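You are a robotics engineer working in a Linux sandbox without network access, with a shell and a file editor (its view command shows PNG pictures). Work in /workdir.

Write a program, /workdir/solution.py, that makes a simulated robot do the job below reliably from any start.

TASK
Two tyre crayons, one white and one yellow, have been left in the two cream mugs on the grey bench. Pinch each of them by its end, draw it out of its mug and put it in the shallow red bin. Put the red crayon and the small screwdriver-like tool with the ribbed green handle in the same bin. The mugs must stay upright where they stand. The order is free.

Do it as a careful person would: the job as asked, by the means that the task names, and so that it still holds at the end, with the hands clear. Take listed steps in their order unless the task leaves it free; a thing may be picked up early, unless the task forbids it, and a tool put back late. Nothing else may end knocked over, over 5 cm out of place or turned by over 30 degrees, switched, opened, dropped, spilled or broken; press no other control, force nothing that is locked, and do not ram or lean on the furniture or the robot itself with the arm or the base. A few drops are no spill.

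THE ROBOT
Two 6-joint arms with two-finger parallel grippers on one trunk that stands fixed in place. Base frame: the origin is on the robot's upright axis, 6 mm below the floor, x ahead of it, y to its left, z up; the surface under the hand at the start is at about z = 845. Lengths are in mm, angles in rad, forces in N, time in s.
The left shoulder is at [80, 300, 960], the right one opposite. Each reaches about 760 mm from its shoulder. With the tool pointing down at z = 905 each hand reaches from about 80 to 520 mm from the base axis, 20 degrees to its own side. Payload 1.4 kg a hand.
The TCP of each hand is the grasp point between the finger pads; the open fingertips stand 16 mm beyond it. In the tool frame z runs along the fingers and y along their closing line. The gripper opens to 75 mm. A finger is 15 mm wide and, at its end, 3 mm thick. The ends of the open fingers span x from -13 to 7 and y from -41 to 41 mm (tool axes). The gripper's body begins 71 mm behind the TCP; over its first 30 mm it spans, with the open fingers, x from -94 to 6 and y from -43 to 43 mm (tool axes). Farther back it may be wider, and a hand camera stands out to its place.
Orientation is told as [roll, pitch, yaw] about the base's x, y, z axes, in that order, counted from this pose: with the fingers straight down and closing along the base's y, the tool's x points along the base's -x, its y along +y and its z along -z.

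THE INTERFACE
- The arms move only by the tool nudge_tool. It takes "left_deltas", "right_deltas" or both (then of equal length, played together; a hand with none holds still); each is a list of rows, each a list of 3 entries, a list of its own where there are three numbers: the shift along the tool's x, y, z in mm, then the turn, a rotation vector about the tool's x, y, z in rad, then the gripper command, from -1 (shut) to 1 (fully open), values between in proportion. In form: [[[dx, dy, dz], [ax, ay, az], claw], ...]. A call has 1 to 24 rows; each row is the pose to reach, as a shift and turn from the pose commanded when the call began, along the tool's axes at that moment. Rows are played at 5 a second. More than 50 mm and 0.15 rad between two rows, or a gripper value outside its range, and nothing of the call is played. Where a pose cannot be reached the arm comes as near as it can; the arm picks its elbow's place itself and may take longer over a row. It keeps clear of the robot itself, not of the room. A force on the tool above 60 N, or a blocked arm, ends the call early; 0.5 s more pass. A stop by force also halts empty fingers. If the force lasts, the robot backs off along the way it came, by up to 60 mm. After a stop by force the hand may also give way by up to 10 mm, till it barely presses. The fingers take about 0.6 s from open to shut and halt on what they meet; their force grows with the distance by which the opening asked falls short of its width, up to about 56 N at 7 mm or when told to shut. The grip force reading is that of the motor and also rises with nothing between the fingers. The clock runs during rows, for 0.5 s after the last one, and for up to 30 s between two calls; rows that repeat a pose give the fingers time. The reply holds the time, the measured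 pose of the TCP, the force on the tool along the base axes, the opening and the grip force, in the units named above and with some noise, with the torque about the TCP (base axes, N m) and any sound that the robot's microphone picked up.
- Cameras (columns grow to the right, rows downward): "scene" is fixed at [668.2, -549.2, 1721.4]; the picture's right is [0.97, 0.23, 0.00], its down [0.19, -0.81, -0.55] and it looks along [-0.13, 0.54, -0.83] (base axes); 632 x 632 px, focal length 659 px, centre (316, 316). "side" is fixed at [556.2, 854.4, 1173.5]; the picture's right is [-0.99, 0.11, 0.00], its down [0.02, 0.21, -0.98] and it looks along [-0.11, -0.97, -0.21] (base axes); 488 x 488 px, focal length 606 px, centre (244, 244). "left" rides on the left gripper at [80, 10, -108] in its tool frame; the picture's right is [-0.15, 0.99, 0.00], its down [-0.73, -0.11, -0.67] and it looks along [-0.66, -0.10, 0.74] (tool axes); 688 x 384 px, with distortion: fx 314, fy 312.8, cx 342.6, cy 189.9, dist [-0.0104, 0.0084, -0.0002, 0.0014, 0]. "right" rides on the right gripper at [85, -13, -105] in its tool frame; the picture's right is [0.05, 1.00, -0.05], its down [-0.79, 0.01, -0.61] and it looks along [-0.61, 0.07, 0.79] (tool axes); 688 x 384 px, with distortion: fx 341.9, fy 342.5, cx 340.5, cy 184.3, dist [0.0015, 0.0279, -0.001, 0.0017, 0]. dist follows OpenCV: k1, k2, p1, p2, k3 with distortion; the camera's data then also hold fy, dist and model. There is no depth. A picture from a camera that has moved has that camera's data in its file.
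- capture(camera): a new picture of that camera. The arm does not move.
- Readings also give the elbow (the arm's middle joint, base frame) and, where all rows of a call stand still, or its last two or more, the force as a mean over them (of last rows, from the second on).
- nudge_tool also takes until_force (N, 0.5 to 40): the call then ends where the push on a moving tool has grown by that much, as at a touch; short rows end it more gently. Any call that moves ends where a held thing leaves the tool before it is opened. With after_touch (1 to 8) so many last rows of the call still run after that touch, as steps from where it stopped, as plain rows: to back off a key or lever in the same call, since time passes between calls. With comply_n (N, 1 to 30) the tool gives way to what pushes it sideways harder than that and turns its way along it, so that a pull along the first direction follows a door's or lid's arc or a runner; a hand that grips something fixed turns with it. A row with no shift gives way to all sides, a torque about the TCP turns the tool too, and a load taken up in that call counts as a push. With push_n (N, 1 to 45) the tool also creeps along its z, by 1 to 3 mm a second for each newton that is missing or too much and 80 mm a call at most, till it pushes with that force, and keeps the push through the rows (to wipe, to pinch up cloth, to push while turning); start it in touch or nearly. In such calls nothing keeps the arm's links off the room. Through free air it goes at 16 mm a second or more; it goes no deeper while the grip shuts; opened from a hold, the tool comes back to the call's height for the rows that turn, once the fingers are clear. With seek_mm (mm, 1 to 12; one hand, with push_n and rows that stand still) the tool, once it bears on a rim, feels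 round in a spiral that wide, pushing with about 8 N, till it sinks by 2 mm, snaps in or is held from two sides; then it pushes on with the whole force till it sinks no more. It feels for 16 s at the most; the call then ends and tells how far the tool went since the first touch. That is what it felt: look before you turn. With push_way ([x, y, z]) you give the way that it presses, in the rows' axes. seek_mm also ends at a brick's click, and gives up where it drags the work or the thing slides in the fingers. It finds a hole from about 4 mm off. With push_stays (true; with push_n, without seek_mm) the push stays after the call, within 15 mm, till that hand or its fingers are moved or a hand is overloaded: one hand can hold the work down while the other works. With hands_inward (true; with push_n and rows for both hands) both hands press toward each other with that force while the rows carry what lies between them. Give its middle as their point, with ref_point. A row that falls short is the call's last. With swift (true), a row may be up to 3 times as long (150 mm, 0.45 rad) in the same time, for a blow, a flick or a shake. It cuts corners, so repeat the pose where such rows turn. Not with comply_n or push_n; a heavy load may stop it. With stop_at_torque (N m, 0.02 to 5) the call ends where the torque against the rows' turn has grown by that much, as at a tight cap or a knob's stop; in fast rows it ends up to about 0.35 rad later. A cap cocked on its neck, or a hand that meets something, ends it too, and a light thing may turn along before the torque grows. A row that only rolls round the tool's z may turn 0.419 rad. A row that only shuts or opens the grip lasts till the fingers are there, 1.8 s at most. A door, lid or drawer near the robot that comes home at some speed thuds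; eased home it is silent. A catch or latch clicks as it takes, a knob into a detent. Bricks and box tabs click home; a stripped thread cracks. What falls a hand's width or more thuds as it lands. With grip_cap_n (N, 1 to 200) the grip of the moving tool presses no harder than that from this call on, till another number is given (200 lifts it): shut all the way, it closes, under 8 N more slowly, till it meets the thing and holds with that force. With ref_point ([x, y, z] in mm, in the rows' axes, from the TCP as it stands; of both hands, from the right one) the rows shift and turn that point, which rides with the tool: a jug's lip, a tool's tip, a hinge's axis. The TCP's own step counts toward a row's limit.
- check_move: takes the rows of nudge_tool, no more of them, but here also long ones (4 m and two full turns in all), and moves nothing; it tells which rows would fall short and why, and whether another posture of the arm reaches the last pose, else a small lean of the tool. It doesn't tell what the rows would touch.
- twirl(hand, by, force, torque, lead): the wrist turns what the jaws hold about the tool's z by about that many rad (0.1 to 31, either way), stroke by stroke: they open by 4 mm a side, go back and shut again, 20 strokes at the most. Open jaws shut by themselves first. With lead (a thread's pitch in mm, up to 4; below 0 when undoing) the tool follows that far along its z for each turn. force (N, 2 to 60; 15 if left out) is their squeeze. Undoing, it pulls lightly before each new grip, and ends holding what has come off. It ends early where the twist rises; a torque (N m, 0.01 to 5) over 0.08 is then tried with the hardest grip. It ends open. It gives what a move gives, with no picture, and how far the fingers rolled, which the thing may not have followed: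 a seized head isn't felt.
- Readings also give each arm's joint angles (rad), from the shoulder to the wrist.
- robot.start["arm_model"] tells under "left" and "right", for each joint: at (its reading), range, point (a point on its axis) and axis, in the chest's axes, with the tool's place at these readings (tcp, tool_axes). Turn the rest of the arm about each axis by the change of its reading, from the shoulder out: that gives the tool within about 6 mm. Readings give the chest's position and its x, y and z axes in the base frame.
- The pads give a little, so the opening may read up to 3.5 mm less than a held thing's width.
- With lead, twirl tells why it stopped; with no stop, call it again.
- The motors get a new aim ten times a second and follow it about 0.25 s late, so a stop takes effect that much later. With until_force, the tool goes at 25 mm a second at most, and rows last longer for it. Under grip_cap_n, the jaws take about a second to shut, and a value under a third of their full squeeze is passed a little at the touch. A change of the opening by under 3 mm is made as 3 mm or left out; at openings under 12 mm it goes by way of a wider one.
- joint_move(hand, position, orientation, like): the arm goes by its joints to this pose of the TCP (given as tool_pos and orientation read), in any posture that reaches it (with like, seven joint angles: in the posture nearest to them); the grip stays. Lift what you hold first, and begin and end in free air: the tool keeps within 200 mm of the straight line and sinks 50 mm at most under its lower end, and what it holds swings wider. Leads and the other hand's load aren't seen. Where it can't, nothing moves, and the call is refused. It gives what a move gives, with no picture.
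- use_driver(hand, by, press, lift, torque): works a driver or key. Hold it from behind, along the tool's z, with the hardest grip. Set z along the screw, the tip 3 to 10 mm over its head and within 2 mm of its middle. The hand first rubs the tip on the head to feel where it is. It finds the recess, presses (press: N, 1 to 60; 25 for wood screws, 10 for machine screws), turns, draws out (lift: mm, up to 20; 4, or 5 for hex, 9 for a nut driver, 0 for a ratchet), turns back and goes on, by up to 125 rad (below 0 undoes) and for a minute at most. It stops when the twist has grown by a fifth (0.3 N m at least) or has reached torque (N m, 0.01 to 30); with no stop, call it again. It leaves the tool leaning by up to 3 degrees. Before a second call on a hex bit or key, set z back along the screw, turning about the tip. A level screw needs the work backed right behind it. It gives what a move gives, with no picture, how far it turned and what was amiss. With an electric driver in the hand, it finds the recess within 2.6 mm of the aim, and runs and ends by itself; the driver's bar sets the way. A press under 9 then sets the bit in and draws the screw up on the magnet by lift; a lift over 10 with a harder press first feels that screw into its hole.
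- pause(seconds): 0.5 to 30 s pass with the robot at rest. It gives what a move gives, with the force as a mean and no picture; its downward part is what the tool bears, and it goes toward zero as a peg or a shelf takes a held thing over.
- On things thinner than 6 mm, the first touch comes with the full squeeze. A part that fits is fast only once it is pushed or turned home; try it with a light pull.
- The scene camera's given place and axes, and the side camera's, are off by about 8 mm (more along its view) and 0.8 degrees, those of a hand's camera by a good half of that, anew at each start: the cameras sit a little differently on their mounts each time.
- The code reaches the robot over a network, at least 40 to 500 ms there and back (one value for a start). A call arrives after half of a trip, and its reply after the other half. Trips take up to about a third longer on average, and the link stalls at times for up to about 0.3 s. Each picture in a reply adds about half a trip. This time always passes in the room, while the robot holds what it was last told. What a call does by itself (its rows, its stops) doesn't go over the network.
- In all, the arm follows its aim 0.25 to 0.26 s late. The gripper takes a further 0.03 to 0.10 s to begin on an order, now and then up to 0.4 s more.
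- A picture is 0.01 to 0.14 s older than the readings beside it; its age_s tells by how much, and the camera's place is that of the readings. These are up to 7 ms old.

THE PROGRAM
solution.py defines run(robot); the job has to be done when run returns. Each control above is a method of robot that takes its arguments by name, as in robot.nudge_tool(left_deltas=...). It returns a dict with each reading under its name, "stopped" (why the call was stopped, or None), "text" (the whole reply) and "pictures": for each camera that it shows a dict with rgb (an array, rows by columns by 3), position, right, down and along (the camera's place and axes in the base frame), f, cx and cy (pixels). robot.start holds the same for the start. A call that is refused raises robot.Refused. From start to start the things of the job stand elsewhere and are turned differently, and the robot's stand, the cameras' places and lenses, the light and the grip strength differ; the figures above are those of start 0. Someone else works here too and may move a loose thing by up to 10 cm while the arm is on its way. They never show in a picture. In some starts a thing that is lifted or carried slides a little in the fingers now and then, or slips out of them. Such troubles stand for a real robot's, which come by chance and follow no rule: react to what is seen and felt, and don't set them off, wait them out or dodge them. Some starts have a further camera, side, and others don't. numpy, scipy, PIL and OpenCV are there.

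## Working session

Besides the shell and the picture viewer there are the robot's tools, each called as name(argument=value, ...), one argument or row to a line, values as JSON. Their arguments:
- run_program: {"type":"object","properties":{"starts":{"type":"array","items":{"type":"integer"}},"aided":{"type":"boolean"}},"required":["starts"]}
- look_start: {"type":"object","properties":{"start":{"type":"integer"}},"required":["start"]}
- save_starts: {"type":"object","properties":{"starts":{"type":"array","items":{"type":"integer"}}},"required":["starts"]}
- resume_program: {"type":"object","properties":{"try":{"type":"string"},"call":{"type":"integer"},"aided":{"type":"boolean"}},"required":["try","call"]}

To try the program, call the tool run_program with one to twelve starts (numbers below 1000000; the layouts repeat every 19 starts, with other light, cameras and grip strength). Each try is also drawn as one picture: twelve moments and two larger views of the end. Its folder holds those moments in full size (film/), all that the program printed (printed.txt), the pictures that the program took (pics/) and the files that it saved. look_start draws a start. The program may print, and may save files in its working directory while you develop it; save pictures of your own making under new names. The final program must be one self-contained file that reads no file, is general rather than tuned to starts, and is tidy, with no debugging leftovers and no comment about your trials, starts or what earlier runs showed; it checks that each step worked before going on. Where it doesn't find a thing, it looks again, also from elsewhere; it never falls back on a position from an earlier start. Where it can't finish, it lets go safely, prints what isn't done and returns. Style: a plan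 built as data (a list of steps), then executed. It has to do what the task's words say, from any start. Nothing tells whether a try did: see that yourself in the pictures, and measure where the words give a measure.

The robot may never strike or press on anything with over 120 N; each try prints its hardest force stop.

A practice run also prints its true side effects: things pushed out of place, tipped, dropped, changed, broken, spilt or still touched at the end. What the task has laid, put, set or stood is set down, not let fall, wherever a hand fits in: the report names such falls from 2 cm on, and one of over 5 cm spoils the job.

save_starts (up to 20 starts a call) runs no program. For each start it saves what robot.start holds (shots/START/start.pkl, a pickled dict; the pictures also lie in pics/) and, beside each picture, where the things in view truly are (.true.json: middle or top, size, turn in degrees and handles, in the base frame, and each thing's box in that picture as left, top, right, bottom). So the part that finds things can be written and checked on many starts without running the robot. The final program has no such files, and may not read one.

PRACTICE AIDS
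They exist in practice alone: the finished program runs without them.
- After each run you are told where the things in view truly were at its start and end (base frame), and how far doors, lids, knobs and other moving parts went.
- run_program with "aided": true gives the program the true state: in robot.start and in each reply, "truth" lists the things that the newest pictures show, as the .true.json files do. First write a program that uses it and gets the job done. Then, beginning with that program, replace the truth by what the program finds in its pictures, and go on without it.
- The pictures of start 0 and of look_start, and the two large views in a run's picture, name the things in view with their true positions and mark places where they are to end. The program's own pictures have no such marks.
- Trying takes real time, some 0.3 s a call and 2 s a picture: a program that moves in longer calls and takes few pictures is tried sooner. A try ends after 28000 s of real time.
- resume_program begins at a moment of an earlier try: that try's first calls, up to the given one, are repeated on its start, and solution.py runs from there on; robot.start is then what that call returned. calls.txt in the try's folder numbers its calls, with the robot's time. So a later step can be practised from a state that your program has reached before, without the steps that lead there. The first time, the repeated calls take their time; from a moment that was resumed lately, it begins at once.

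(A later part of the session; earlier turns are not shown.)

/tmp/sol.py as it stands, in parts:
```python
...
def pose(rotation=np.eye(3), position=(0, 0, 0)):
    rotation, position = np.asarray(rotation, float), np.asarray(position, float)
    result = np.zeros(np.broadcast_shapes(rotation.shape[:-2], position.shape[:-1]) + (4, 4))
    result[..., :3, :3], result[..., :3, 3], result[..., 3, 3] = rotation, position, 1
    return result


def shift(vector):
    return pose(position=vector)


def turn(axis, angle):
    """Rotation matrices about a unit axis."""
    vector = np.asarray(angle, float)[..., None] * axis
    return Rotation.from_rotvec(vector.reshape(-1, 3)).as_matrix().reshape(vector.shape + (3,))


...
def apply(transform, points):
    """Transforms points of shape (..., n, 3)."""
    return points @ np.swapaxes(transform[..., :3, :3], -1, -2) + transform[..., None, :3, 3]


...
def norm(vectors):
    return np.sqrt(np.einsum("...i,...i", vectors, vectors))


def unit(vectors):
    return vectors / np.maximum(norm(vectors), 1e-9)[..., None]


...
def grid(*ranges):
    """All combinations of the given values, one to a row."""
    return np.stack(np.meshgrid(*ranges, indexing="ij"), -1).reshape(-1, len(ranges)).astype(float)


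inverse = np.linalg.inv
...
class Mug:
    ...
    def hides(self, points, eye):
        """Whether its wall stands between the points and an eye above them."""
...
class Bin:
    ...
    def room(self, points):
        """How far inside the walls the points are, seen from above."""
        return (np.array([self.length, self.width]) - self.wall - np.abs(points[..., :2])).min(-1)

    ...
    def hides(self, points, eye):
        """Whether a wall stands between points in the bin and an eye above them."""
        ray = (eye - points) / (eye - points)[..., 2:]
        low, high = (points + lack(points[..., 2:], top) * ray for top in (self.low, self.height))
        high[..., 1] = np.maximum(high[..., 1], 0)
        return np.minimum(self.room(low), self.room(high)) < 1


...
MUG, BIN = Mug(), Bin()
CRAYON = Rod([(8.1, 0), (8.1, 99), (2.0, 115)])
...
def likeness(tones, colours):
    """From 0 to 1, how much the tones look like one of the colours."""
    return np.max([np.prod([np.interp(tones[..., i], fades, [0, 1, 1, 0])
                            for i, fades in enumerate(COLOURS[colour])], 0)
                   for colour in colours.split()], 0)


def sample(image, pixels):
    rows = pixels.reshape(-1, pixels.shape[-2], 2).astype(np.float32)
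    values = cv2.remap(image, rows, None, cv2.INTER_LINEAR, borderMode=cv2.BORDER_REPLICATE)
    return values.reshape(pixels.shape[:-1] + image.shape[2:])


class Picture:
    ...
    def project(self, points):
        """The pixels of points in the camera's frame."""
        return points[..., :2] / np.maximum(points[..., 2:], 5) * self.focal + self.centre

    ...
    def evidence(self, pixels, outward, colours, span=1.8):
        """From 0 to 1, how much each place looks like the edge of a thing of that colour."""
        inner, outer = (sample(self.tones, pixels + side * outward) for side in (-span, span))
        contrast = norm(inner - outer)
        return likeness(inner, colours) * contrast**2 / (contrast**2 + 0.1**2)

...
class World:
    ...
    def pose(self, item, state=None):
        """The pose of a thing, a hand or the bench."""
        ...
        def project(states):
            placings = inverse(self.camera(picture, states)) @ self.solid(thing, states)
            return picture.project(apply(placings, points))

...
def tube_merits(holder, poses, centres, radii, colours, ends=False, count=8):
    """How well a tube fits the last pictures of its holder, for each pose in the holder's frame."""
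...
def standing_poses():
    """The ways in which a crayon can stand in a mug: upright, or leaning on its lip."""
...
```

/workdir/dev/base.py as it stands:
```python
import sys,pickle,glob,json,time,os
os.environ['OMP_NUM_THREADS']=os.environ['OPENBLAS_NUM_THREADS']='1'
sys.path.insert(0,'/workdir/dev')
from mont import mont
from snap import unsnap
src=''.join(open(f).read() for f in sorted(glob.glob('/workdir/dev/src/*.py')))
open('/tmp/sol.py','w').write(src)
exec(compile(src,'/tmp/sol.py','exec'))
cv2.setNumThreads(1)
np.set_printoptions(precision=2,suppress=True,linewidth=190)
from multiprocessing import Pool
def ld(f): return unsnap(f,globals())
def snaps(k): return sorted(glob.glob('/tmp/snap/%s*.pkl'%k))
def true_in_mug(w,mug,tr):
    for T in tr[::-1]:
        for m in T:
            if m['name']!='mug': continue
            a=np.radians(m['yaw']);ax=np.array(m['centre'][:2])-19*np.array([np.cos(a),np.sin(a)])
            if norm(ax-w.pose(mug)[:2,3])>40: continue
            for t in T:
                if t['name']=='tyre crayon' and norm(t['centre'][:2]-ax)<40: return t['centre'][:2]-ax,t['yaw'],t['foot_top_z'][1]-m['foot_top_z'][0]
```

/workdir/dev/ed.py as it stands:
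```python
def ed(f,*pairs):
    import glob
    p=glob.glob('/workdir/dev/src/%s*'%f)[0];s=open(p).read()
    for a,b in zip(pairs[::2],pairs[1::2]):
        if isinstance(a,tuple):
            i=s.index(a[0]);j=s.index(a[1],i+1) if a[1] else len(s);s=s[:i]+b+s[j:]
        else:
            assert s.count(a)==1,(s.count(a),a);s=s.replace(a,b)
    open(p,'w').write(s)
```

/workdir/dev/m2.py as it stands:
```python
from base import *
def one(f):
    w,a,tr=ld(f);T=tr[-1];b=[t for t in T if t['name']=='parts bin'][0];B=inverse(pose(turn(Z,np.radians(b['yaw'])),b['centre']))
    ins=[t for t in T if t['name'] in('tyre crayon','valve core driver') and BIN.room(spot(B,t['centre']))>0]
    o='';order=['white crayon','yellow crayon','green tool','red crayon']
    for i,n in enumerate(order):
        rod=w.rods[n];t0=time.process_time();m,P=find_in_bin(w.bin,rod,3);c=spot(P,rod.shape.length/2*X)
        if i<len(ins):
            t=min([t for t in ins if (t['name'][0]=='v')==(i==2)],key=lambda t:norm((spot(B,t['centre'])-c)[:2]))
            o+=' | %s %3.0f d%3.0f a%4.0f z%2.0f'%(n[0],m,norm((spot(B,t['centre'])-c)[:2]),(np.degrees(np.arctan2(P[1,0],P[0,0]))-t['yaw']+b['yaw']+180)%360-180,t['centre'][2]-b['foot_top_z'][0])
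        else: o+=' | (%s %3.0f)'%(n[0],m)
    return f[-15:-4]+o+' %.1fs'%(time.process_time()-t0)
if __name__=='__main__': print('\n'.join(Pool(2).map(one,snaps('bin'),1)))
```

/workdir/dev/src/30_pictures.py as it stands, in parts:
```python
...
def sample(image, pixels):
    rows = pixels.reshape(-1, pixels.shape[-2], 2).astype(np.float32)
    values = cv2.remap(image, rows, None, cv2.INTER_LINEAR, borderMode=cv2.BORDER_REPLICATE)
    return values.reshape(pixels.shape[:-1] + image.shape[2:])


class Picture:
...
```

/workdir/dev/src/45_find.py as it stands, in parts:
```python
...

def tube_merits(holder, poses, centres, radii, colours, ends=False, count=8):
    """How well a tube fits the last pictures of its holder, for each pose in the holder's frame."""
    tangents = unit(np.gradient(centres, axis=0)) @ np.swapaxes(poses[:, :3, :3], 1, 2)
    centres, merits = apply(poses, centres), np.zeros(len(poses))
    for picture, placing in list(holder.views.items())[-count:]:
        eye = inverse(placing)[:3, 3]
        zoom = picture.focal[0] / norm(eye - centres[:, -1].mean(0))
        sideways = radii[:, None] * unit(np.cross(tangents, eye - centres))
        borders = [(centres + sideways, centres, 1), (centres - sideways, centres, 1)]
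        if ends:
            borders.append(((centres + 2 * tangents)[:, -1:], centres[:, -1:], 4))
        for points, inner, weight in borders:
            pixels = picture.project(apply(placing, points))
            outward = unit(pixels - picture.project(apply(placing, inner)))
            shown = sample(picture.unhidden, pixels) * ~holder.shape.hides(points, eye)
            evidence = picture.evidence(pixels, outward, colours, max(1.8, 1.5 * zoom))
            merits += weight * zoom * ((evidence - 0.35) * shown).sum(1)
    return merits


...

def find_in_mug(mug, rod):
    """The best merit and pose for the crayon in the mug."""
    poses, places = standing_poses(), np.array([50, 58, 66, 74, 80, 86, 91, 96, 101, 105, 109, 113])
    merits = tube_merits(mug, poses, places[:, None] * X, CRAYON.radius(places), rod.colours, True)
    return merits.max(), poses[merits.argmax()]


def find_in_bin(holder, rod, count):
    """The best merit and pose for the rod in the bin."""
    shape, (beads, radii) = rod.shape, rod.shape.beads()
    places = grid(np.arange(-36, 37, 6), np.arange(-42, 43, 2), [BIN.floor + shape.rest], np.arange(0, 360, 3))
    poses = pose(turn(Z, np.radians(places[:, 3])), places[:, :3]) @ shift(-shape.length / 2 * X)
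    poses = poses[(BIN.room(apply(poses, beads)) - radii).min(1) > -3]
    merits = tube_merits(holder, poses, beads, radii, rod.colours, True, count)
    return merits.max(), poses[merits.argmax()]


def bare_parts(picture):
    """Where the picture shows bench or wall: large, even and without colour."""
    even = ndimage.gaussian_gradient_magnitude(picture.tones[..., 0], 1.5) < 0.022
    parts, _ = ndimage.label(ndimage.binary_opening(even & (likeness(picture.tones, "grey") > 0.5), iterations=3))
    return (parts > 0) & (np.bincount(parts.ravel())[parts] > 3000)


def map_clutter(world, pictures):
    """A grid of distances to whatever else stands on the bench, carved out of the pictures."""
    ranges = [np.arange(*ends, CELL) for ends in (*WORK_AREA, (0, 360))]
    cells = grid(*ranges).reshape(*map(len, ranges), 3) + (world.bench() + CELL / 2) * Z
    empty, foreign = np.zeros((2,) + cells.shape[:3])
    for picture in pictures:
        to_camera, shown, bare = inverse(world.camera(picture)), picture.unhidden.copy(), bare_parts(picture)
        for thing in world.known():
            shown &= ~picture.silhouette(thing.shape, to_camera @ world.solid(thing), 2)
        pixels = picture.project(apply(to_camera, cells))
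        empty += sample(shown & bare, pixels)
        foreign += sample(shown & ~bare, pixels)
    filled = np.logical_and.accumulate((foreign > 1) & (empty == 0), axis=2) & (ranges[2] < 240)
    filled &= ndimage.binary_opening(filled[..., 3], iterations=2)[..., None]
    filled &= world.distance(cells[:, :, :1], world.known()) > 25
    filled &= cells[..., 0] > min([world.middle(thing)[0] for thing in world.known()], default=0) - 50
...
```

View /workdir/dev/a.png

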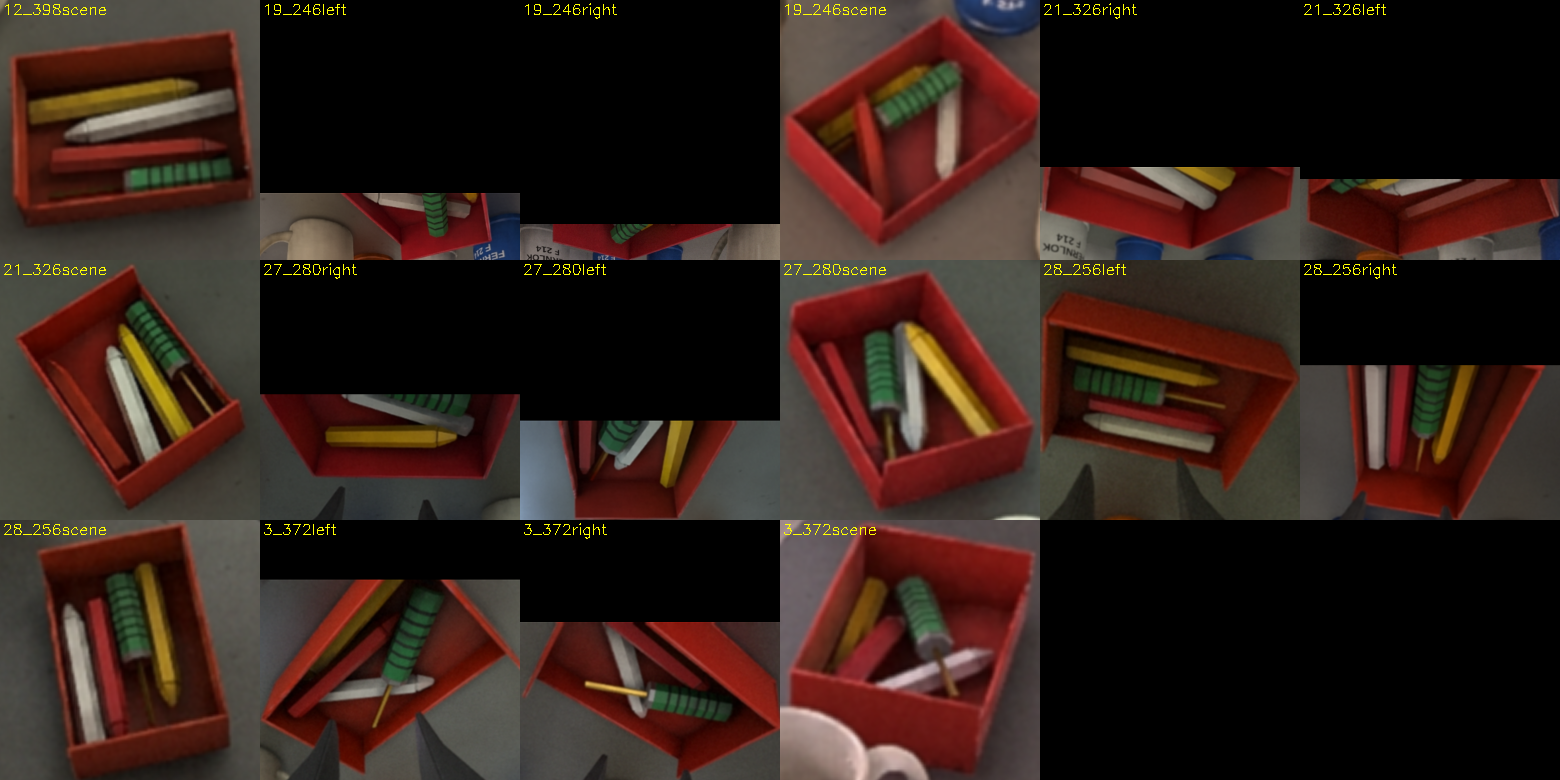

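```bash
cd /workdir && cat > /tmp/e.py <<'EOF'
import sys;sys.path.insert(0,'/workdir/dev')
from ed import ed
ed('45',
('def find_in_mug','def bare_parts'),
'''def find_in_mug(mug, rod):
    """The best merit and pose for the crayon in the mug; a leaning one tends to lie across the middle."""
    poses, places = standing_poses(), np.array([50, 58, 66, 74, 80, 86, 91, 96, 101, 105, 109, 113])
    merits = tube_merits(mug, poses, places[:, None] * X, CRAYON.radius(places), rod.colours, True)
    merits -= 0.1 * np.cross(poses[:, :3, 3], unit(poses[:, :3, 0] * (X + Y)))[:, 2]**2
    return merits.max(), poses[merits.argmax()]


def lying_poses(shape):
    """The ways in which a rod can lie in the bin: on the floor, or with an end or both on other rods."""
    x, y, yaw, first, last = grid(np.arange(-36, 37, 6), np.arange(-42, 43, 2), np.arange(0, 360, 4),
                                  [0, 16], [0, 16]).T
    middles = np.stack([x, y, BIN.floor + shape.rest + (first + last) / 2], -1)
    poses = pose(turn(Z, np.radians(yaw)) @ turn(Y, (first - last) / 90), middles) @ shift(-shape.length / 2 * X)
    beads, radii = shape.beads(2)
    return poses[(BIN.room(apply(poses, beads)) - radii).min(1) > -3]


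def find_in_bin(holder, rod, pictures):
    """The best merit and pose for the rod in the bin: a band of its colour, with an edge on either side."""
    poses, radius = lying_poses(rod.shape), rod.shape.rest
    centres = apply(poses, np.linspace(2, rod.shape.body - 4, 10)[:, None] * X)
    colours, merits = rod.colours.replace("brass", ""), np.zeros(len(poses))
    for picture in filter(holder.views.__contains__, pictures):
        placing = holder.views[picture]
        eye = inverse(placing)[:3, 3]
        middle, sideways = picture.project(apply(placing, centres)), np.cross(poses[:, None, :3, 0], eye - centres)
        signs = [likeness(sample(picture.tones, middle), colours)]
        for points in (centres + radius * unit(sideways), centres - radius * unit(sideways)):
            pixels = picture.project(apply(placing, points))
            span = max(1.8, 2 * picture.focal[0] / norm(eye))
            edge = picture.evidence(pixels, unit(pixels - middle), colours, span)
            signs.append(np.where(BIN.hides(points, eye), 0.45, edge))
        shown = sample(picture.unhidden, middle) * ~BIN.hides(centres, eye)
        merits += ((np.min(signs, 0) - 0.3) * shown).mean(1)
    return merits.max(), poses[merits.argmax()]


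''',
', ends=False, count=8):',', ends=False):','list(holder.views.items())[-count:]','holder.views.items()')
ed('30','''    rows = pixels.reshape(-1, pixels.shape[-2], 2).astype(np.float32)
    values = cv2.remap(image, rows, None, cv2.INTER_LINEAR, borderMode=cv2.BORDER_REPLICATE)
    return values.reshape(pixels.shape[:-1] + image.shape[2:])
''','''    rows = pixels.reshape(-1, pixels.shape[-2], 2).astype(np.float32)
    values = [cv2.remap(image, some, None, cv2.INTER_LINEAR, borderMode=cv2.BORDER_REPLICATE)
              for some in np.array_split(rows, len(rows) // 30000 + 1)]
    return np.concatenate(values).reshape(pixels.shape[:-1] + image.shape[2:])
''')
EOF
python3 /tmp/e.py; sed -i 's/find_in_bin(w.bin,rod,3)/find_in_bin(w.bin,rod,list(w.bin.views)[-1:]);m*=100/' dev/m2.py; python3 dev/m2.py
```

```text
start12_223 | w  68 d 13 a-174 z10 | (y -18) | (g -27) | (r  44) 0.3s
start12_313 | w  67 d  5 a   6 z10 | y  69 d  6 a  -6 z10 | (g -27) | (r  33) 0.3s
start12_358 | w  67 d 12 a-173 z10 | y  69 d  5 a   1 z10 | g  11 d  4 a  -5 z13 | (r  28) 0.4s
start12_398 | w  69 d  5 a   5 z10 | y  69 d  9 a   1 z10 | g  13 d  5 a   4 z13 | r  69 d 10 a  -5 z10 0.3s
start19_092 | w  69 d  1 a   3 z11 | (y -15) | (g -21) | (r  40) 0.3s
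start19_182 | w  47 d  2 a-177 z11 | y  70 d  3 a  15 z20 | (g -21) | (r  32) 0.3s
start19_212 | w  18 d  4 a  -3 z11 | y  69 d 18 a-176 z11 | g  68 d 12 a   6 z28 | (r  41) 0.3s
start19_246 | w  39 d  3 a  -2 z11 | y  20 d 20 a-172 z11 | g  69 d  4 a  11 z18 | r  61 d  5 a-179 z19 0.3s
start21_130 | w  69 d  9 a 179 z10 | (y -24) | (g -21) | (r  24) 0.3s
start21_250 | w  61 d  3 a   3 z10 | y  69 d 17 a-179 z10 | (g -21) | (r  53) 0.3s
start21_285 | w  59 d 10 a  -2 z10 | y  69 d  1 a   0 z10 | g  47 d  1 a  -3 z13 | (r  34) 0.3s
start21_326 | w  65 d  7 a-179 z10 | y  69 d 17 a 178 z10 | g  44 d  1 a  -3 z13 | r  65 d  5 a   0 z10 0.3s
start27_129 | w  69 d  5 a  -1 z10 | (y -15) | (g -18) | (r  44) 0.3s
start27_209 | w  57 d 17 a 178 z10 | y  59 d  1 a 166 z19 | (g -18) | (r  17) 0.3s
start27_243 | w  59 d 24 a   2 z10 | y  58 d  0 a 167 z19 | g  69 d  5 a  -5 z13 | (r  24) 0.3s
start27_280 | w  47 d 28 a  -2 z10 | y  54 d  2 a 167 z19 | g  68 d  5 a  -4 z13 | r  66 d 11 a   5 z10 0.3s
start28_081 | w  69 d 12 a-180 z10 | (y -24) | (g -21) | (r  34) 0.3s
start28_172 | w  69 d  2 a   0 z10 | y  69 d  1 a   0 z10 | (g -21) | (r  50) 0.3s
start28_204 | w  69 d 12 a-180 z10 | y  69 d  2 a   0 z10 | g  69 d  1 a   2 z13 | (r  58) 0.3s
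start28_256 | w  67 d  4 a   3 z10 | y  69 d  2 a   0 z10 | g  64 d  4 a  -1 z13 | r  69 d  3 a   4 z10 0.3s
_start3_159 | w  35 d  9 a-172 z11 | (y  -9) | (g  -6) | (r  45) 0.3s
_start3_290 | w  32 d  7 a   6 z11 | y  66 d 19 a   1 z11 | (g  -6) | (r  35) 0.4s
_start3_329 | w  24 d  8 a-174 z11 | y  69 d 13 a   4 z11 | g  58 d  2 a  -5 z19 | (r  18) 0.3s
_start3_372 | w  21 d  8 a  10 z11 | y  29 d  4 a  -1 z11 | g  39 d  2 a  -5 z19 | r  57 d  3 a-176 z18 0.3s
```

```bash
cd /workdir && wc -l dev/src/*.py && cat dev/src/10_head.py dev/src/20_shapes.py dev/src/25_arm.py
```

```text
  102 dev/src/10_head.py
  138 dev/src/20_shapes.py
  149 dev/src/25_arm.py
  123 dev/src/30_pictures.py
  267 dev/src/40_world.py
  193 dev/src/45_find.py
  237 dev/src/60_plan.py
  294 dev/src/70_steps.py
   53 dev/src/80_run.py
 1556 total
"""Clear three tyre crayons and a valve core driver into the red bin.

The outlines of the things and of the fingers are fitted to every picture, which
tells where the things are and how far the arms' readings are off.  The job itself
is the list of steps that make_plan builds and run executes.

Units are mm, rad and N.  A pose is a 4 x 4 matrix; most functions also take stacks.
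"""
import itertools
from contextlib import suppress
from dataclasses import dataclass, field

import cv2
import numpy as np
from scipy import ndimage
from scipy.spatial.transform import Rotation

HANDS = ("left", "right")
IN_MUGS = ("white crayon", "yellow crayon")
ON_BENCH = ("green tool", "red crayon")
X, Y, Z = np.eye(3)
TOOL_DOWN = np.diag([-1.0, 1.0, -1.0])
WORK_AREA = ((220, 900), (-620, 660))   # x and y range of the bench that is searched
START_HEIGHT = 47.0                     # about how far over the bench the hands start
CELL = 10                               # size of a cell in the map of other things
HOVER, NEAR = 70.0, 22.0                # how high over its goal a hand stops to look
FIRM, LIGHT = 22.0, 4.0                 # squeeze to carry a thing, and to let it turn between the pads
APPROACH = 12.0                         # how much wider than a thing the fingers come to it
THINNEST = 5.5                          # fingers that close farther than this hold no rod
RELEASE = 8.0                           # how far the fingers open to let a thing go


class Trouble(Exception):
    """A step did not work out as planned."""


# ----------------------------------------------------------------------------- geometry

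def pose(rotation=np.eye(3), position=(0, 0, 0)):
    rotation, position = np.asarray(rotation, float), np.asarray(position, float)
    result = np.zeros(np.broadcast_shapes(rotation.shape[:-2], position.shape[:-1]) + (4, 4))
    result[..., :3, :3], result[..., :3, 3], result[..., 3, 3] = rotation, position, 1
    return result


def shift(vector):
    return pose(position=vector)


def turn(axis, angle):
    """Rotation matrices about a unit axis."""
    vector = np.asarray(angle, float)[..., None] * axis
    return Rotation.from_rotvec(vector.reshape(-1, 3)).as_matrix().reshape(vector.shape + (3,))


def turn_about(point, axis, angle):
    return shift(point) @ pose(turn(axis, angle)) @ shift(-point)


def twist(vector):
    """The pose made of a shift and a rotation vector."""
    return pose(turn(vector[..., 3:], 1), vector[..., :3])


def frame(x_axis, y_axis):
    return np.stack(np.broadcast_arrays(x_axis, y_axis, np.cross(x_axis, y_axis)), -1)


def apply(transform, points):
    """Transforms points of shape (..., n, 3)."""
    return points @ np.swapaxes(transform[..., :3, :3], -1, -2) + transform[..., None, :3, 3]


def spot(transform, point):
    """Transforms one point."""
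    return apply(transform, np.asarray(point, float)[..., None, :])[..., 0, :]


def norm(vectors):
    return np.sqrt(np.einsum("...i,...i", vectors, vectors))


def unit(vectors):
    return vectors / np.maximum(norm(vectors), 1e-9)[..., None]


def ramp(value, low, high):
    return np.clip((value - low) / (high - low), 0, 1)


def lack(value, wanted):
    return np.maximum(wanted - value, 0)


def grid(*ranges):
    """All combinations of the given values, one to a row."""
    return np.stack(np.meshgrid(*ranges, indexing="ij"), -1).reshape(-1, len(ranges)).astype(float)


inverse = np.linalg.inv


# ------------------------------------------------------------------------------- shapes
# A shape has convex parts, given by their corners, from which its outline in a picture
# is drawn, and a distance function for what it hides and what would touch it.

def rings(profile, axis, sides):
    """Corners of a turned body, from (radius, place along the axis) pairs."""
    spokes = turn(axis, np.arange(sides) * 2 * np.pi / sides) @ Y
    return np.concatenate([radius * spokes + place * axis for radius, place in profile])


def box_distance(points, corners):
    beyond = np.maximum(corners.min(0) - points, points - corners.max(0))
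    x, y, z = np.moveaxis(beyond, -1, 0)
    return norm(np.maximum(beyond, 0)) + np.minimum(np.maximum(np.maximum(x, y), z), 0)


def corner_distance(beside, over):
    """The distance from a block, for points so far beside it and over it."""
    return np.hypot(np.maximum(beside, 0), np.maximum(over, 0)) + np.minimum(np.maximum(beside, over), 0)


class Mug:
    """Stands on its origin, with the handle toward x."""
    height, floor, lip, wall = 95.0, 7.0, 38.2, 2.0     # lip: middle radius; wall: half of it
    rest, middle, size_spread = 0.0, 48 * Z, 0.01
    parts = [rings([(35.6, 0), (38.1, 3), (40.2, 93), (39.6, 94.4), (38.2, 95)], Z, 48)]
    mouth = rings([(lip, height - wall)], Z, 48)
    handle = np.array([[x, 0.0, z] for x, z in ((48, 79), (54, 81), (59, 80), (63, 77), (69, 67),
                                                (72, 55), (69, 42), (63, 31), (54, 21))])

    def distance(self, points):
        x, y, z = np.moveaxis(points, -1, 0)
        radius, level = np.hypot(x, y), np.clip(z, 0, self.height - self.wall)
        side = np.hypot(radius - self.lip + 0.022 * (self.height - level), z - level) - self.wall
        return np.minimum(side, self.handle_distance(points))

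    def handle_distance(self, points):
        x, y, z = np.moveaxis(points, -1, 0)
        return np.maximum(np.hypot(np.hypot(x - 41, z - 51) - 32, y) - 7, self.lip - x)

    def clearances(self, points):
        """Distances from the wall for what has to keep inside it, and for what has to keep outside."""
        inside, over = self.lip - norm(points[..., :2]), points[..., 2] - self.height + self.wall
        within, without = (corner_distance(side * (inside + 0.022 * over), over) - self.wall for side in (1, -1))
        return [within, np.minimum(without, self.handle_distance(points))]

    def hides(self, points, eye):
        """Whether its wall stands between the points and an eye above them."""
        ray = eye - points
        a, b = (ray[..., :2]**2).sum(-1), (ray * points)[..., :2].sum(-1)
        square = b**2 - a * ((points[..., :2]**2).sum(-1) - (self.lip - 1)**2)
        first, second = ((-b + sign * np.sqrt(np.abs(square))) / a for sign in (-1, 1))
        crossing = np.where(first > 0, first, second)
        return (square > 0) & (crossing > 0) & (points[..., 2] + crossing * ray[..., 2] < self.height + 1)


class Bin:
    """Stands on its origin, long along x, with the low wall toward -y."""
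    length, width, height, low, wall, floor = 76.5, 52.5, 46.5, 24.0, 2.5, 3.0
    rest, middle, size_spread, mouth = 0.0, 20 * Z, 0.04, None
    parts = [grid([-length, length], [-width, width], [0, floor]),
             grid([-length, length], [width - wall, width], [0, height]),
             grid([-length, length], [-width, wall - width], [0, low]),
             grid([-length, wall - length], [-width, width], [0, height]),
             grid([length - wall, length], [-width, width], [0, height])]

    def distance(self, points):
        return np.min([box_distance(points, part) for part in self.parts[1:]], 0)

    def room(self, points):
        """How far inside the walls the points are, seen from above."""
        return (np.array([self.length, self.width]) - self.wall - np.abs(points[..., :2])).min(-1)

    def clearances(self, points):
        """Distances from the walls for what has to keep inside them, and for what has to keep outside."""
        room, z = self.room(points), points[..., 2]
        high_room = self.room(np.maximum(points, [-np.inf, 0, 0]))
        return [np.minimum(corner_distance(room, z - self.low), corner_distance(high_room, z - self.height)),
                corner_distance(-room - self.wall, z - self.height)]

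    def hides(self, points, eye):
        """Whether a wall stands between points in the bin and an eye above them."""
        ray = (eye - points) / (eye - points)[..., 2:]
        low, high = (points + lack(points[..., 2:], top) * ray for top in (self.low, self.height))
        high[..., 1] = np.maximum(high[..., 1], 0)
        return np.minimum(self.room(low), self.room(high)) < 1


class Rod:
    """A turned thing with its blunt end at the origin and its point toward x."""
    size_spread, mouth = 0.01, None

    def __init__(self, *profiles):
        self.parts = [rings(profile, X, 16) for profile in profiles]
        self.radii, self.places = np.concatenate(profiles).T
        self.rest, self.body = profiles[0][1]           # radius and length of the thick part
        self.length, self.middle = self.places[-1], self.body / 2 * X

    def radius(self, place):
        return np.interp(place, self.places, self.radii)

    def distance(self, points):
        side = norm(points[..., 1:]) - self.radius(points[..., 0])
        end = np.abs(points[..., 0] - self.length / 2) - self.length / 2
        return np.where(end > 0, np.hypot(end, np.maximum(side, 0)), side)

    def beads(self, count=13):
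        """Centres and radii of balls that fill it."""
        places = np.linspace(self.rest / 2, self.length - 2, count)
        return places[:, None] * X, self.radius(places)


class Fingers:
    """Two wedges on the gripper's body, the given width apart, in the tool frame."""
    places = np.array([-62.0, -50.0, -46.0, -10.0, 0.0, 16.0])      # along the tool's z
    outer = np.array([24.0, 24.0, 22.3, 7.4, 5.7, 2.8])             # y beyond the pad
    inner = np.array([3.4, 3.4, 3.1, 0.75, 0.1, 0.1])
    slant = np.array([-92.0, -92.0, -61.3, -28.1, -19.0, -4.5])     # x of the slanting edge
    edge, mouth = 6.5, None                                         # x of the straight edge

    def __init__(self, width):
        self.width = width
        self.parts = [self.corners(self.places[i:i + 2]) * [1, side, 1]
                      for side in (1, -1) for i in range(len(self.places) - 1)]
        self.parts.append(grid([-94, 12], [-56, 56], [-90, -63]))

    def corners(self, z):
        """The corners of the +y finger's cross-sections at the places z."""
        outer, inner, slant = (np.interp(z, self.places, v) for v in (self.outer, self.inner, self.slant))
        return np.concatenate([np.stack(np.broadcast_arrays(x, self.width / 2 + y, z), -1)
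                               for x in (self.edge, slant) for y in (outer, inner)])


MUG, BIN = Mug(), Bin()
CRAYON = Rod([(8.1, 0), (8.1, 99), (2.0, 115)])
DRIVER = Rod([(10.7, 0), (10.7, 68)], [(1.7, 68.1), (1.7, 120)])


# --------------------------------------------------------------------------------- arms

class Arm:
    """Kinematics and motion of one arm, in terms of what its motors read.

    A posture is: base yaw, shoulder, elbow, wrist pitch, wrist side tilt, roll.
    """
    FRICTION = np.array([0.004, 0.012, 0.003, 0.002, 0.004, 0.005])    # lag of a moving joint
    GIVE = 0.0014 * np.array([[0, 7.8, 0, 0, 0, 0], [0, 4.6, 4.6, 0, 0, 0], [0, 1.3, 1.3, 3.0, 0, 0]])
    LOWEST = np.array([-1.6, -1.3, 0.52, -1.47, -1.4, -2.0])
    HIGHEST = np.array([1.6, 1.9, 2.85, 1.47, 1.4, 2.0])
    REST = np.array([0.0, -0.65, 2.05, 0.95, 0, 0])                    # these two for the right arm
    OUTLOOKS = np.array([[0.45, -0.25, 1.65, 1.3, 0, 0], [-0.05, 0.05, 1.35, 1.42, 0, -0.3],
                         [0.6, 0.5, 0.85, 1.4, 0, 0.5]])
    MAX_WIDTH, MAX_ROWS = 75.0, 24

    def __init__(self, robot, name):
        self.robot, self.name = robot, name
        model, chest = robot.start["arm_model"][name], robot.start["chest position"]
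        base, shoulder, _, elbow, pitch, tilt, roll = np.array(model["point"]) + chest
        roll_axis, forearm = np.array(model["axis"][6]), pitch - elbow
        wrist = roll + roll_axis * ((tilt - roll) @ roll_axis)
        self.base = np.array([base[0], base[1], shoulder[2]])
        self.offset = norm(shoulder - self.base)
        self.links = norm(np.array([elbow - shoulder, forearm, wrist - pitch]))
        self.crook = model["at"][1] + model["at"][3] - np.arctan2(norm(forearm[:2]), forearm[2])
        self.wrist = np.array(model["tool_axes"]) @ (wrist - model["tcp"] - chest)
        mirror = [-1, 1, 1, 1, -1, -1] if name == "left" else 1
        self.rest, self.outlooks = self.REST * mirror, self.OUTLOOKS * mirror
        self.read(robot.start)
        self.camera = spot(inverse(self.forward(self.posture)), robot.start["pictures"][name]["position"])
        self.aim, self.opening = self.posture, min(self.width, self.MAX_WIDTH)
        self.astray = False     # whether the robot's own aim may differ from the one kept here

    def slopes(self, posture):
        """The angles of upper arm, forearm and last link from the upright."""
        return np.cumsum(posture[..., 1:4], -1) - [0, self.crook, 0]

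    def sag(self, posture):
        """About how far each joint gives under the arm's weight."""
        return np.sin(self.slopes(posture)) @ self.GIVE

    def joints(self, posture):
        """The places of the elbow and of the two wrist joints."""
        slopes, yaw = self.slopes(posture), posture[..., :1]
        out = self.offset + np.cumsum(np.sin(slopes) * self.links, -1)
        up = np.cumsum(np.cos(slopes) * self.links, -1)
        return self.base + np.stack([out * np.cos(yaw), out * np.sin(yaw), up], -1)

    def forward(self, posture):
        yaw, shoulder, elbow, pitch, tilt, roll = np.moveaxis(posture, -1, 0)
        rotation = turn(Z, yaw) @ turn(Y, shoulder + elbow + pitch) @ turn(X, tilt) @ turn(Z, roll)
        return pose(rotation, self.joints(posture)[..., 2, :] - rotation @ self.wrist)

    def backward(self, tool):
        """The posture for a tool pose; the elbow comes out straight where it is too far."""
        wrist = spot(tool, self.wrist) - self.base
        yaw = np.arctan2(wrist[..., 1], wrist[..., 0])
        rest = turn(Z, -yaw) @ tool[..., :3, :3]
        slope = np.arctan2(rest[..., 0, 2], rest[..., 2, 2]) % (2 * np.pi)
        tilt = -np.arcsin(np.clip(rest[..., 1, 2], -1, 1))
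        roll = np.arctan2(rest[..., 1, 0], rest[..., 1, 1])
        upper, fore, last = self.links
        out = norm(wrist[..., :2]) - self.offset - last * np.sin(slope)
        up = wrist[..., 2] - last * np.cos(slope)
        bend = np.arccos(np.clip((out**2 + up**2 - upper**2 - fore**2) / (2 * upper * fore), -1, 1))
        shoulder = np.arctan2(out, up) - np.arctan2(fore * np.sin(bend), upper + fore * np.cos(bend))
        elbow = bend + self.crook
        return np.stack([yaw, shoulder, elbow, slope - shoulder - elbow, tilt, roll], -1)

    def slack(self, posture):
        """How far the posture is from the nearest joint limit; below 0 it is out of reach."""
        return np.minimum(posture - self.LOWEST, self.HIGHEST - posture).min(-1)

    def read(self, reply):
        rotation = Rotation.from_euler("xyz", reply[f"{self.name}_orientation"]).as_matrix()
        self.posture = self.backward(pose(rotation @ TOOL_DOWN, reply[f"{self.name}_tool_pos"]))
        self.width, self.angles = reply[f"{self.name}_gripper_width"], reply[f"{self.name}_joint angles"]

    def play(self, aims, openings=None, **options):
        """Sends one row for each aim."""
        openings = np.broadcast_to(self.opening if openings is None else openings, len(aims))
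        for first in range(0, len(aims), self.MAX_ROWS):
            batch = slice(first, first + self.MAX_ROWS)
            steps = inverse(self.forward(self.aim)) @ self.forward(np.array(aims[batch]))
            rows = [[step[:3, 3].tolist(), Rotation.from_matrix(step[:3, :3]).as_rotvec().tolist(),
                     float(2 * opening / self.MAX_WIDTH - 1)]
                    for step, opening in zip(steps, openings[batch])]
            reply = self.robot.nudge_tool(**{f"{self.name}_deltas": rows}, **options)
            self.read(reply)
            self.aim, self.opening = aims[batch][-1], openings[batch][-1]
            if reply["stopped"] or "out of reach" in reply["text"]:
                self.aim, self.astray = self.posture, True
                print("   ASTRAY", reply["stopped"], [l for l in reply["text"].split("\n") if "reach" in l])  #DEV
            if self.astray:
                self.anchor()
            if reply["stopped"]:
                raise Trouble(f"the {self.name} arm was stopped: {reply['stopped']}")

    def anchor(self):
        """Gives the arm an absolute aim where it stands, so that rows count from a known pose."""
        tool = self.forward(self.posture)
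        orientation = Rotation.from_matrix(tool[:3, :3] @ TOOL_DOWN).as_euler("xyz")
        with suppress(self.robot.Refused):
            reply = self.robot.joint_move(hand=self.name, position=tool[:3, 3].tolist(),
                                          orientation=orientation.tolist(), like=list(self.angles))
            self.aim, self.astray = self.posture, False
            self.read(reply)

    def grip(self, opening, force=200):
        self.play([self.aim] * 2, opening, grip_cap_n=force)

    def follow(self, postures, pace=30.0, opening=None):
        """Moves through the postures at about pace mm a row, leading each joint by its lag."""
        path = np.vstack([self.posture, postures])
        if self.slack(path[1:]).min() < -0.045:
            raise Trouble(f"the {self.name} arm cannot reach that far")
        tools = self.forward(path)
        steps = inverse(tools[:-1]) @ tools[1:]
        lengths = np.maximum(norm(steps[:, :3, 3]), 350 * Rotation.from_matrix(steps[:, :3, :3]).magnitude())
        way = np.concatenate([[0], np.cumsum(lengths + 1e-6)])
        count = int(way[-1] / pace) + 3
        speeds = np.minimum(np.minimum(np.arange(count) + 1, count - np.arange(count)), 3)
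        shares = np.concatenate([[0], np.cumsum(speeds)]) / speeds.sum()
        rows = np.stack([np.interp(shares * way[-1], way, joint) for joint in path.T], -1)
        lead = np.clip(self.aim - self.posture, -2 * self.FRICTION, 2 * self.FRICTION)
        aims = [self.posture + lead]
        for before, after in zip(rows, rows[1:]):
            wanted = np.sign(after - before) * self.FRICTION
            lacking = np.where((wanted - lead) * wanted > 0, wanted - lead, 0)
            lead = lead + lacking * ramp(np.abs(after - before), 0, 0.003)
            aims.append(after + lead)
        self.play(aims, opening)

    def settle(self, posture, tolerance=1.0):
        """Works off what friction has left of the way there, mainly with the light wrist joints."""
        goal, ease = self.forward(posture)[:3, 3], np.array([0.3, 0.35, 0.5, 1, 1, 0])
        for _ in range(5):
            places = self.forward(self.posture + 1e-3 * ease * np.eye(7, 6, -1))[:, :3, 3]
            error, slopes = goal - places[0], (places[1:] - places[0]) / 1e-3
            if _ == 0: e0 = error  #DEV
            if norm(error) < tolerance or np.abs(self.aim - self.posture).max() > 0.035:
                break
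            change = ease * (slopes @ np.linalg.solve(slopes.T @ slopes + 50**2 * np.eye(3), error))
            self.play([self.aim + np.clip(change, -0.025, 0.025)])
        print("   settle", _, e0.round(1), (goal - self.forward(self.posture)[:3, 3]).round(1), (1000 * (self.aim - self.posture)).round())  #DEV
        return norm(goal - self.forward(self.posture)[:3, 3])
```

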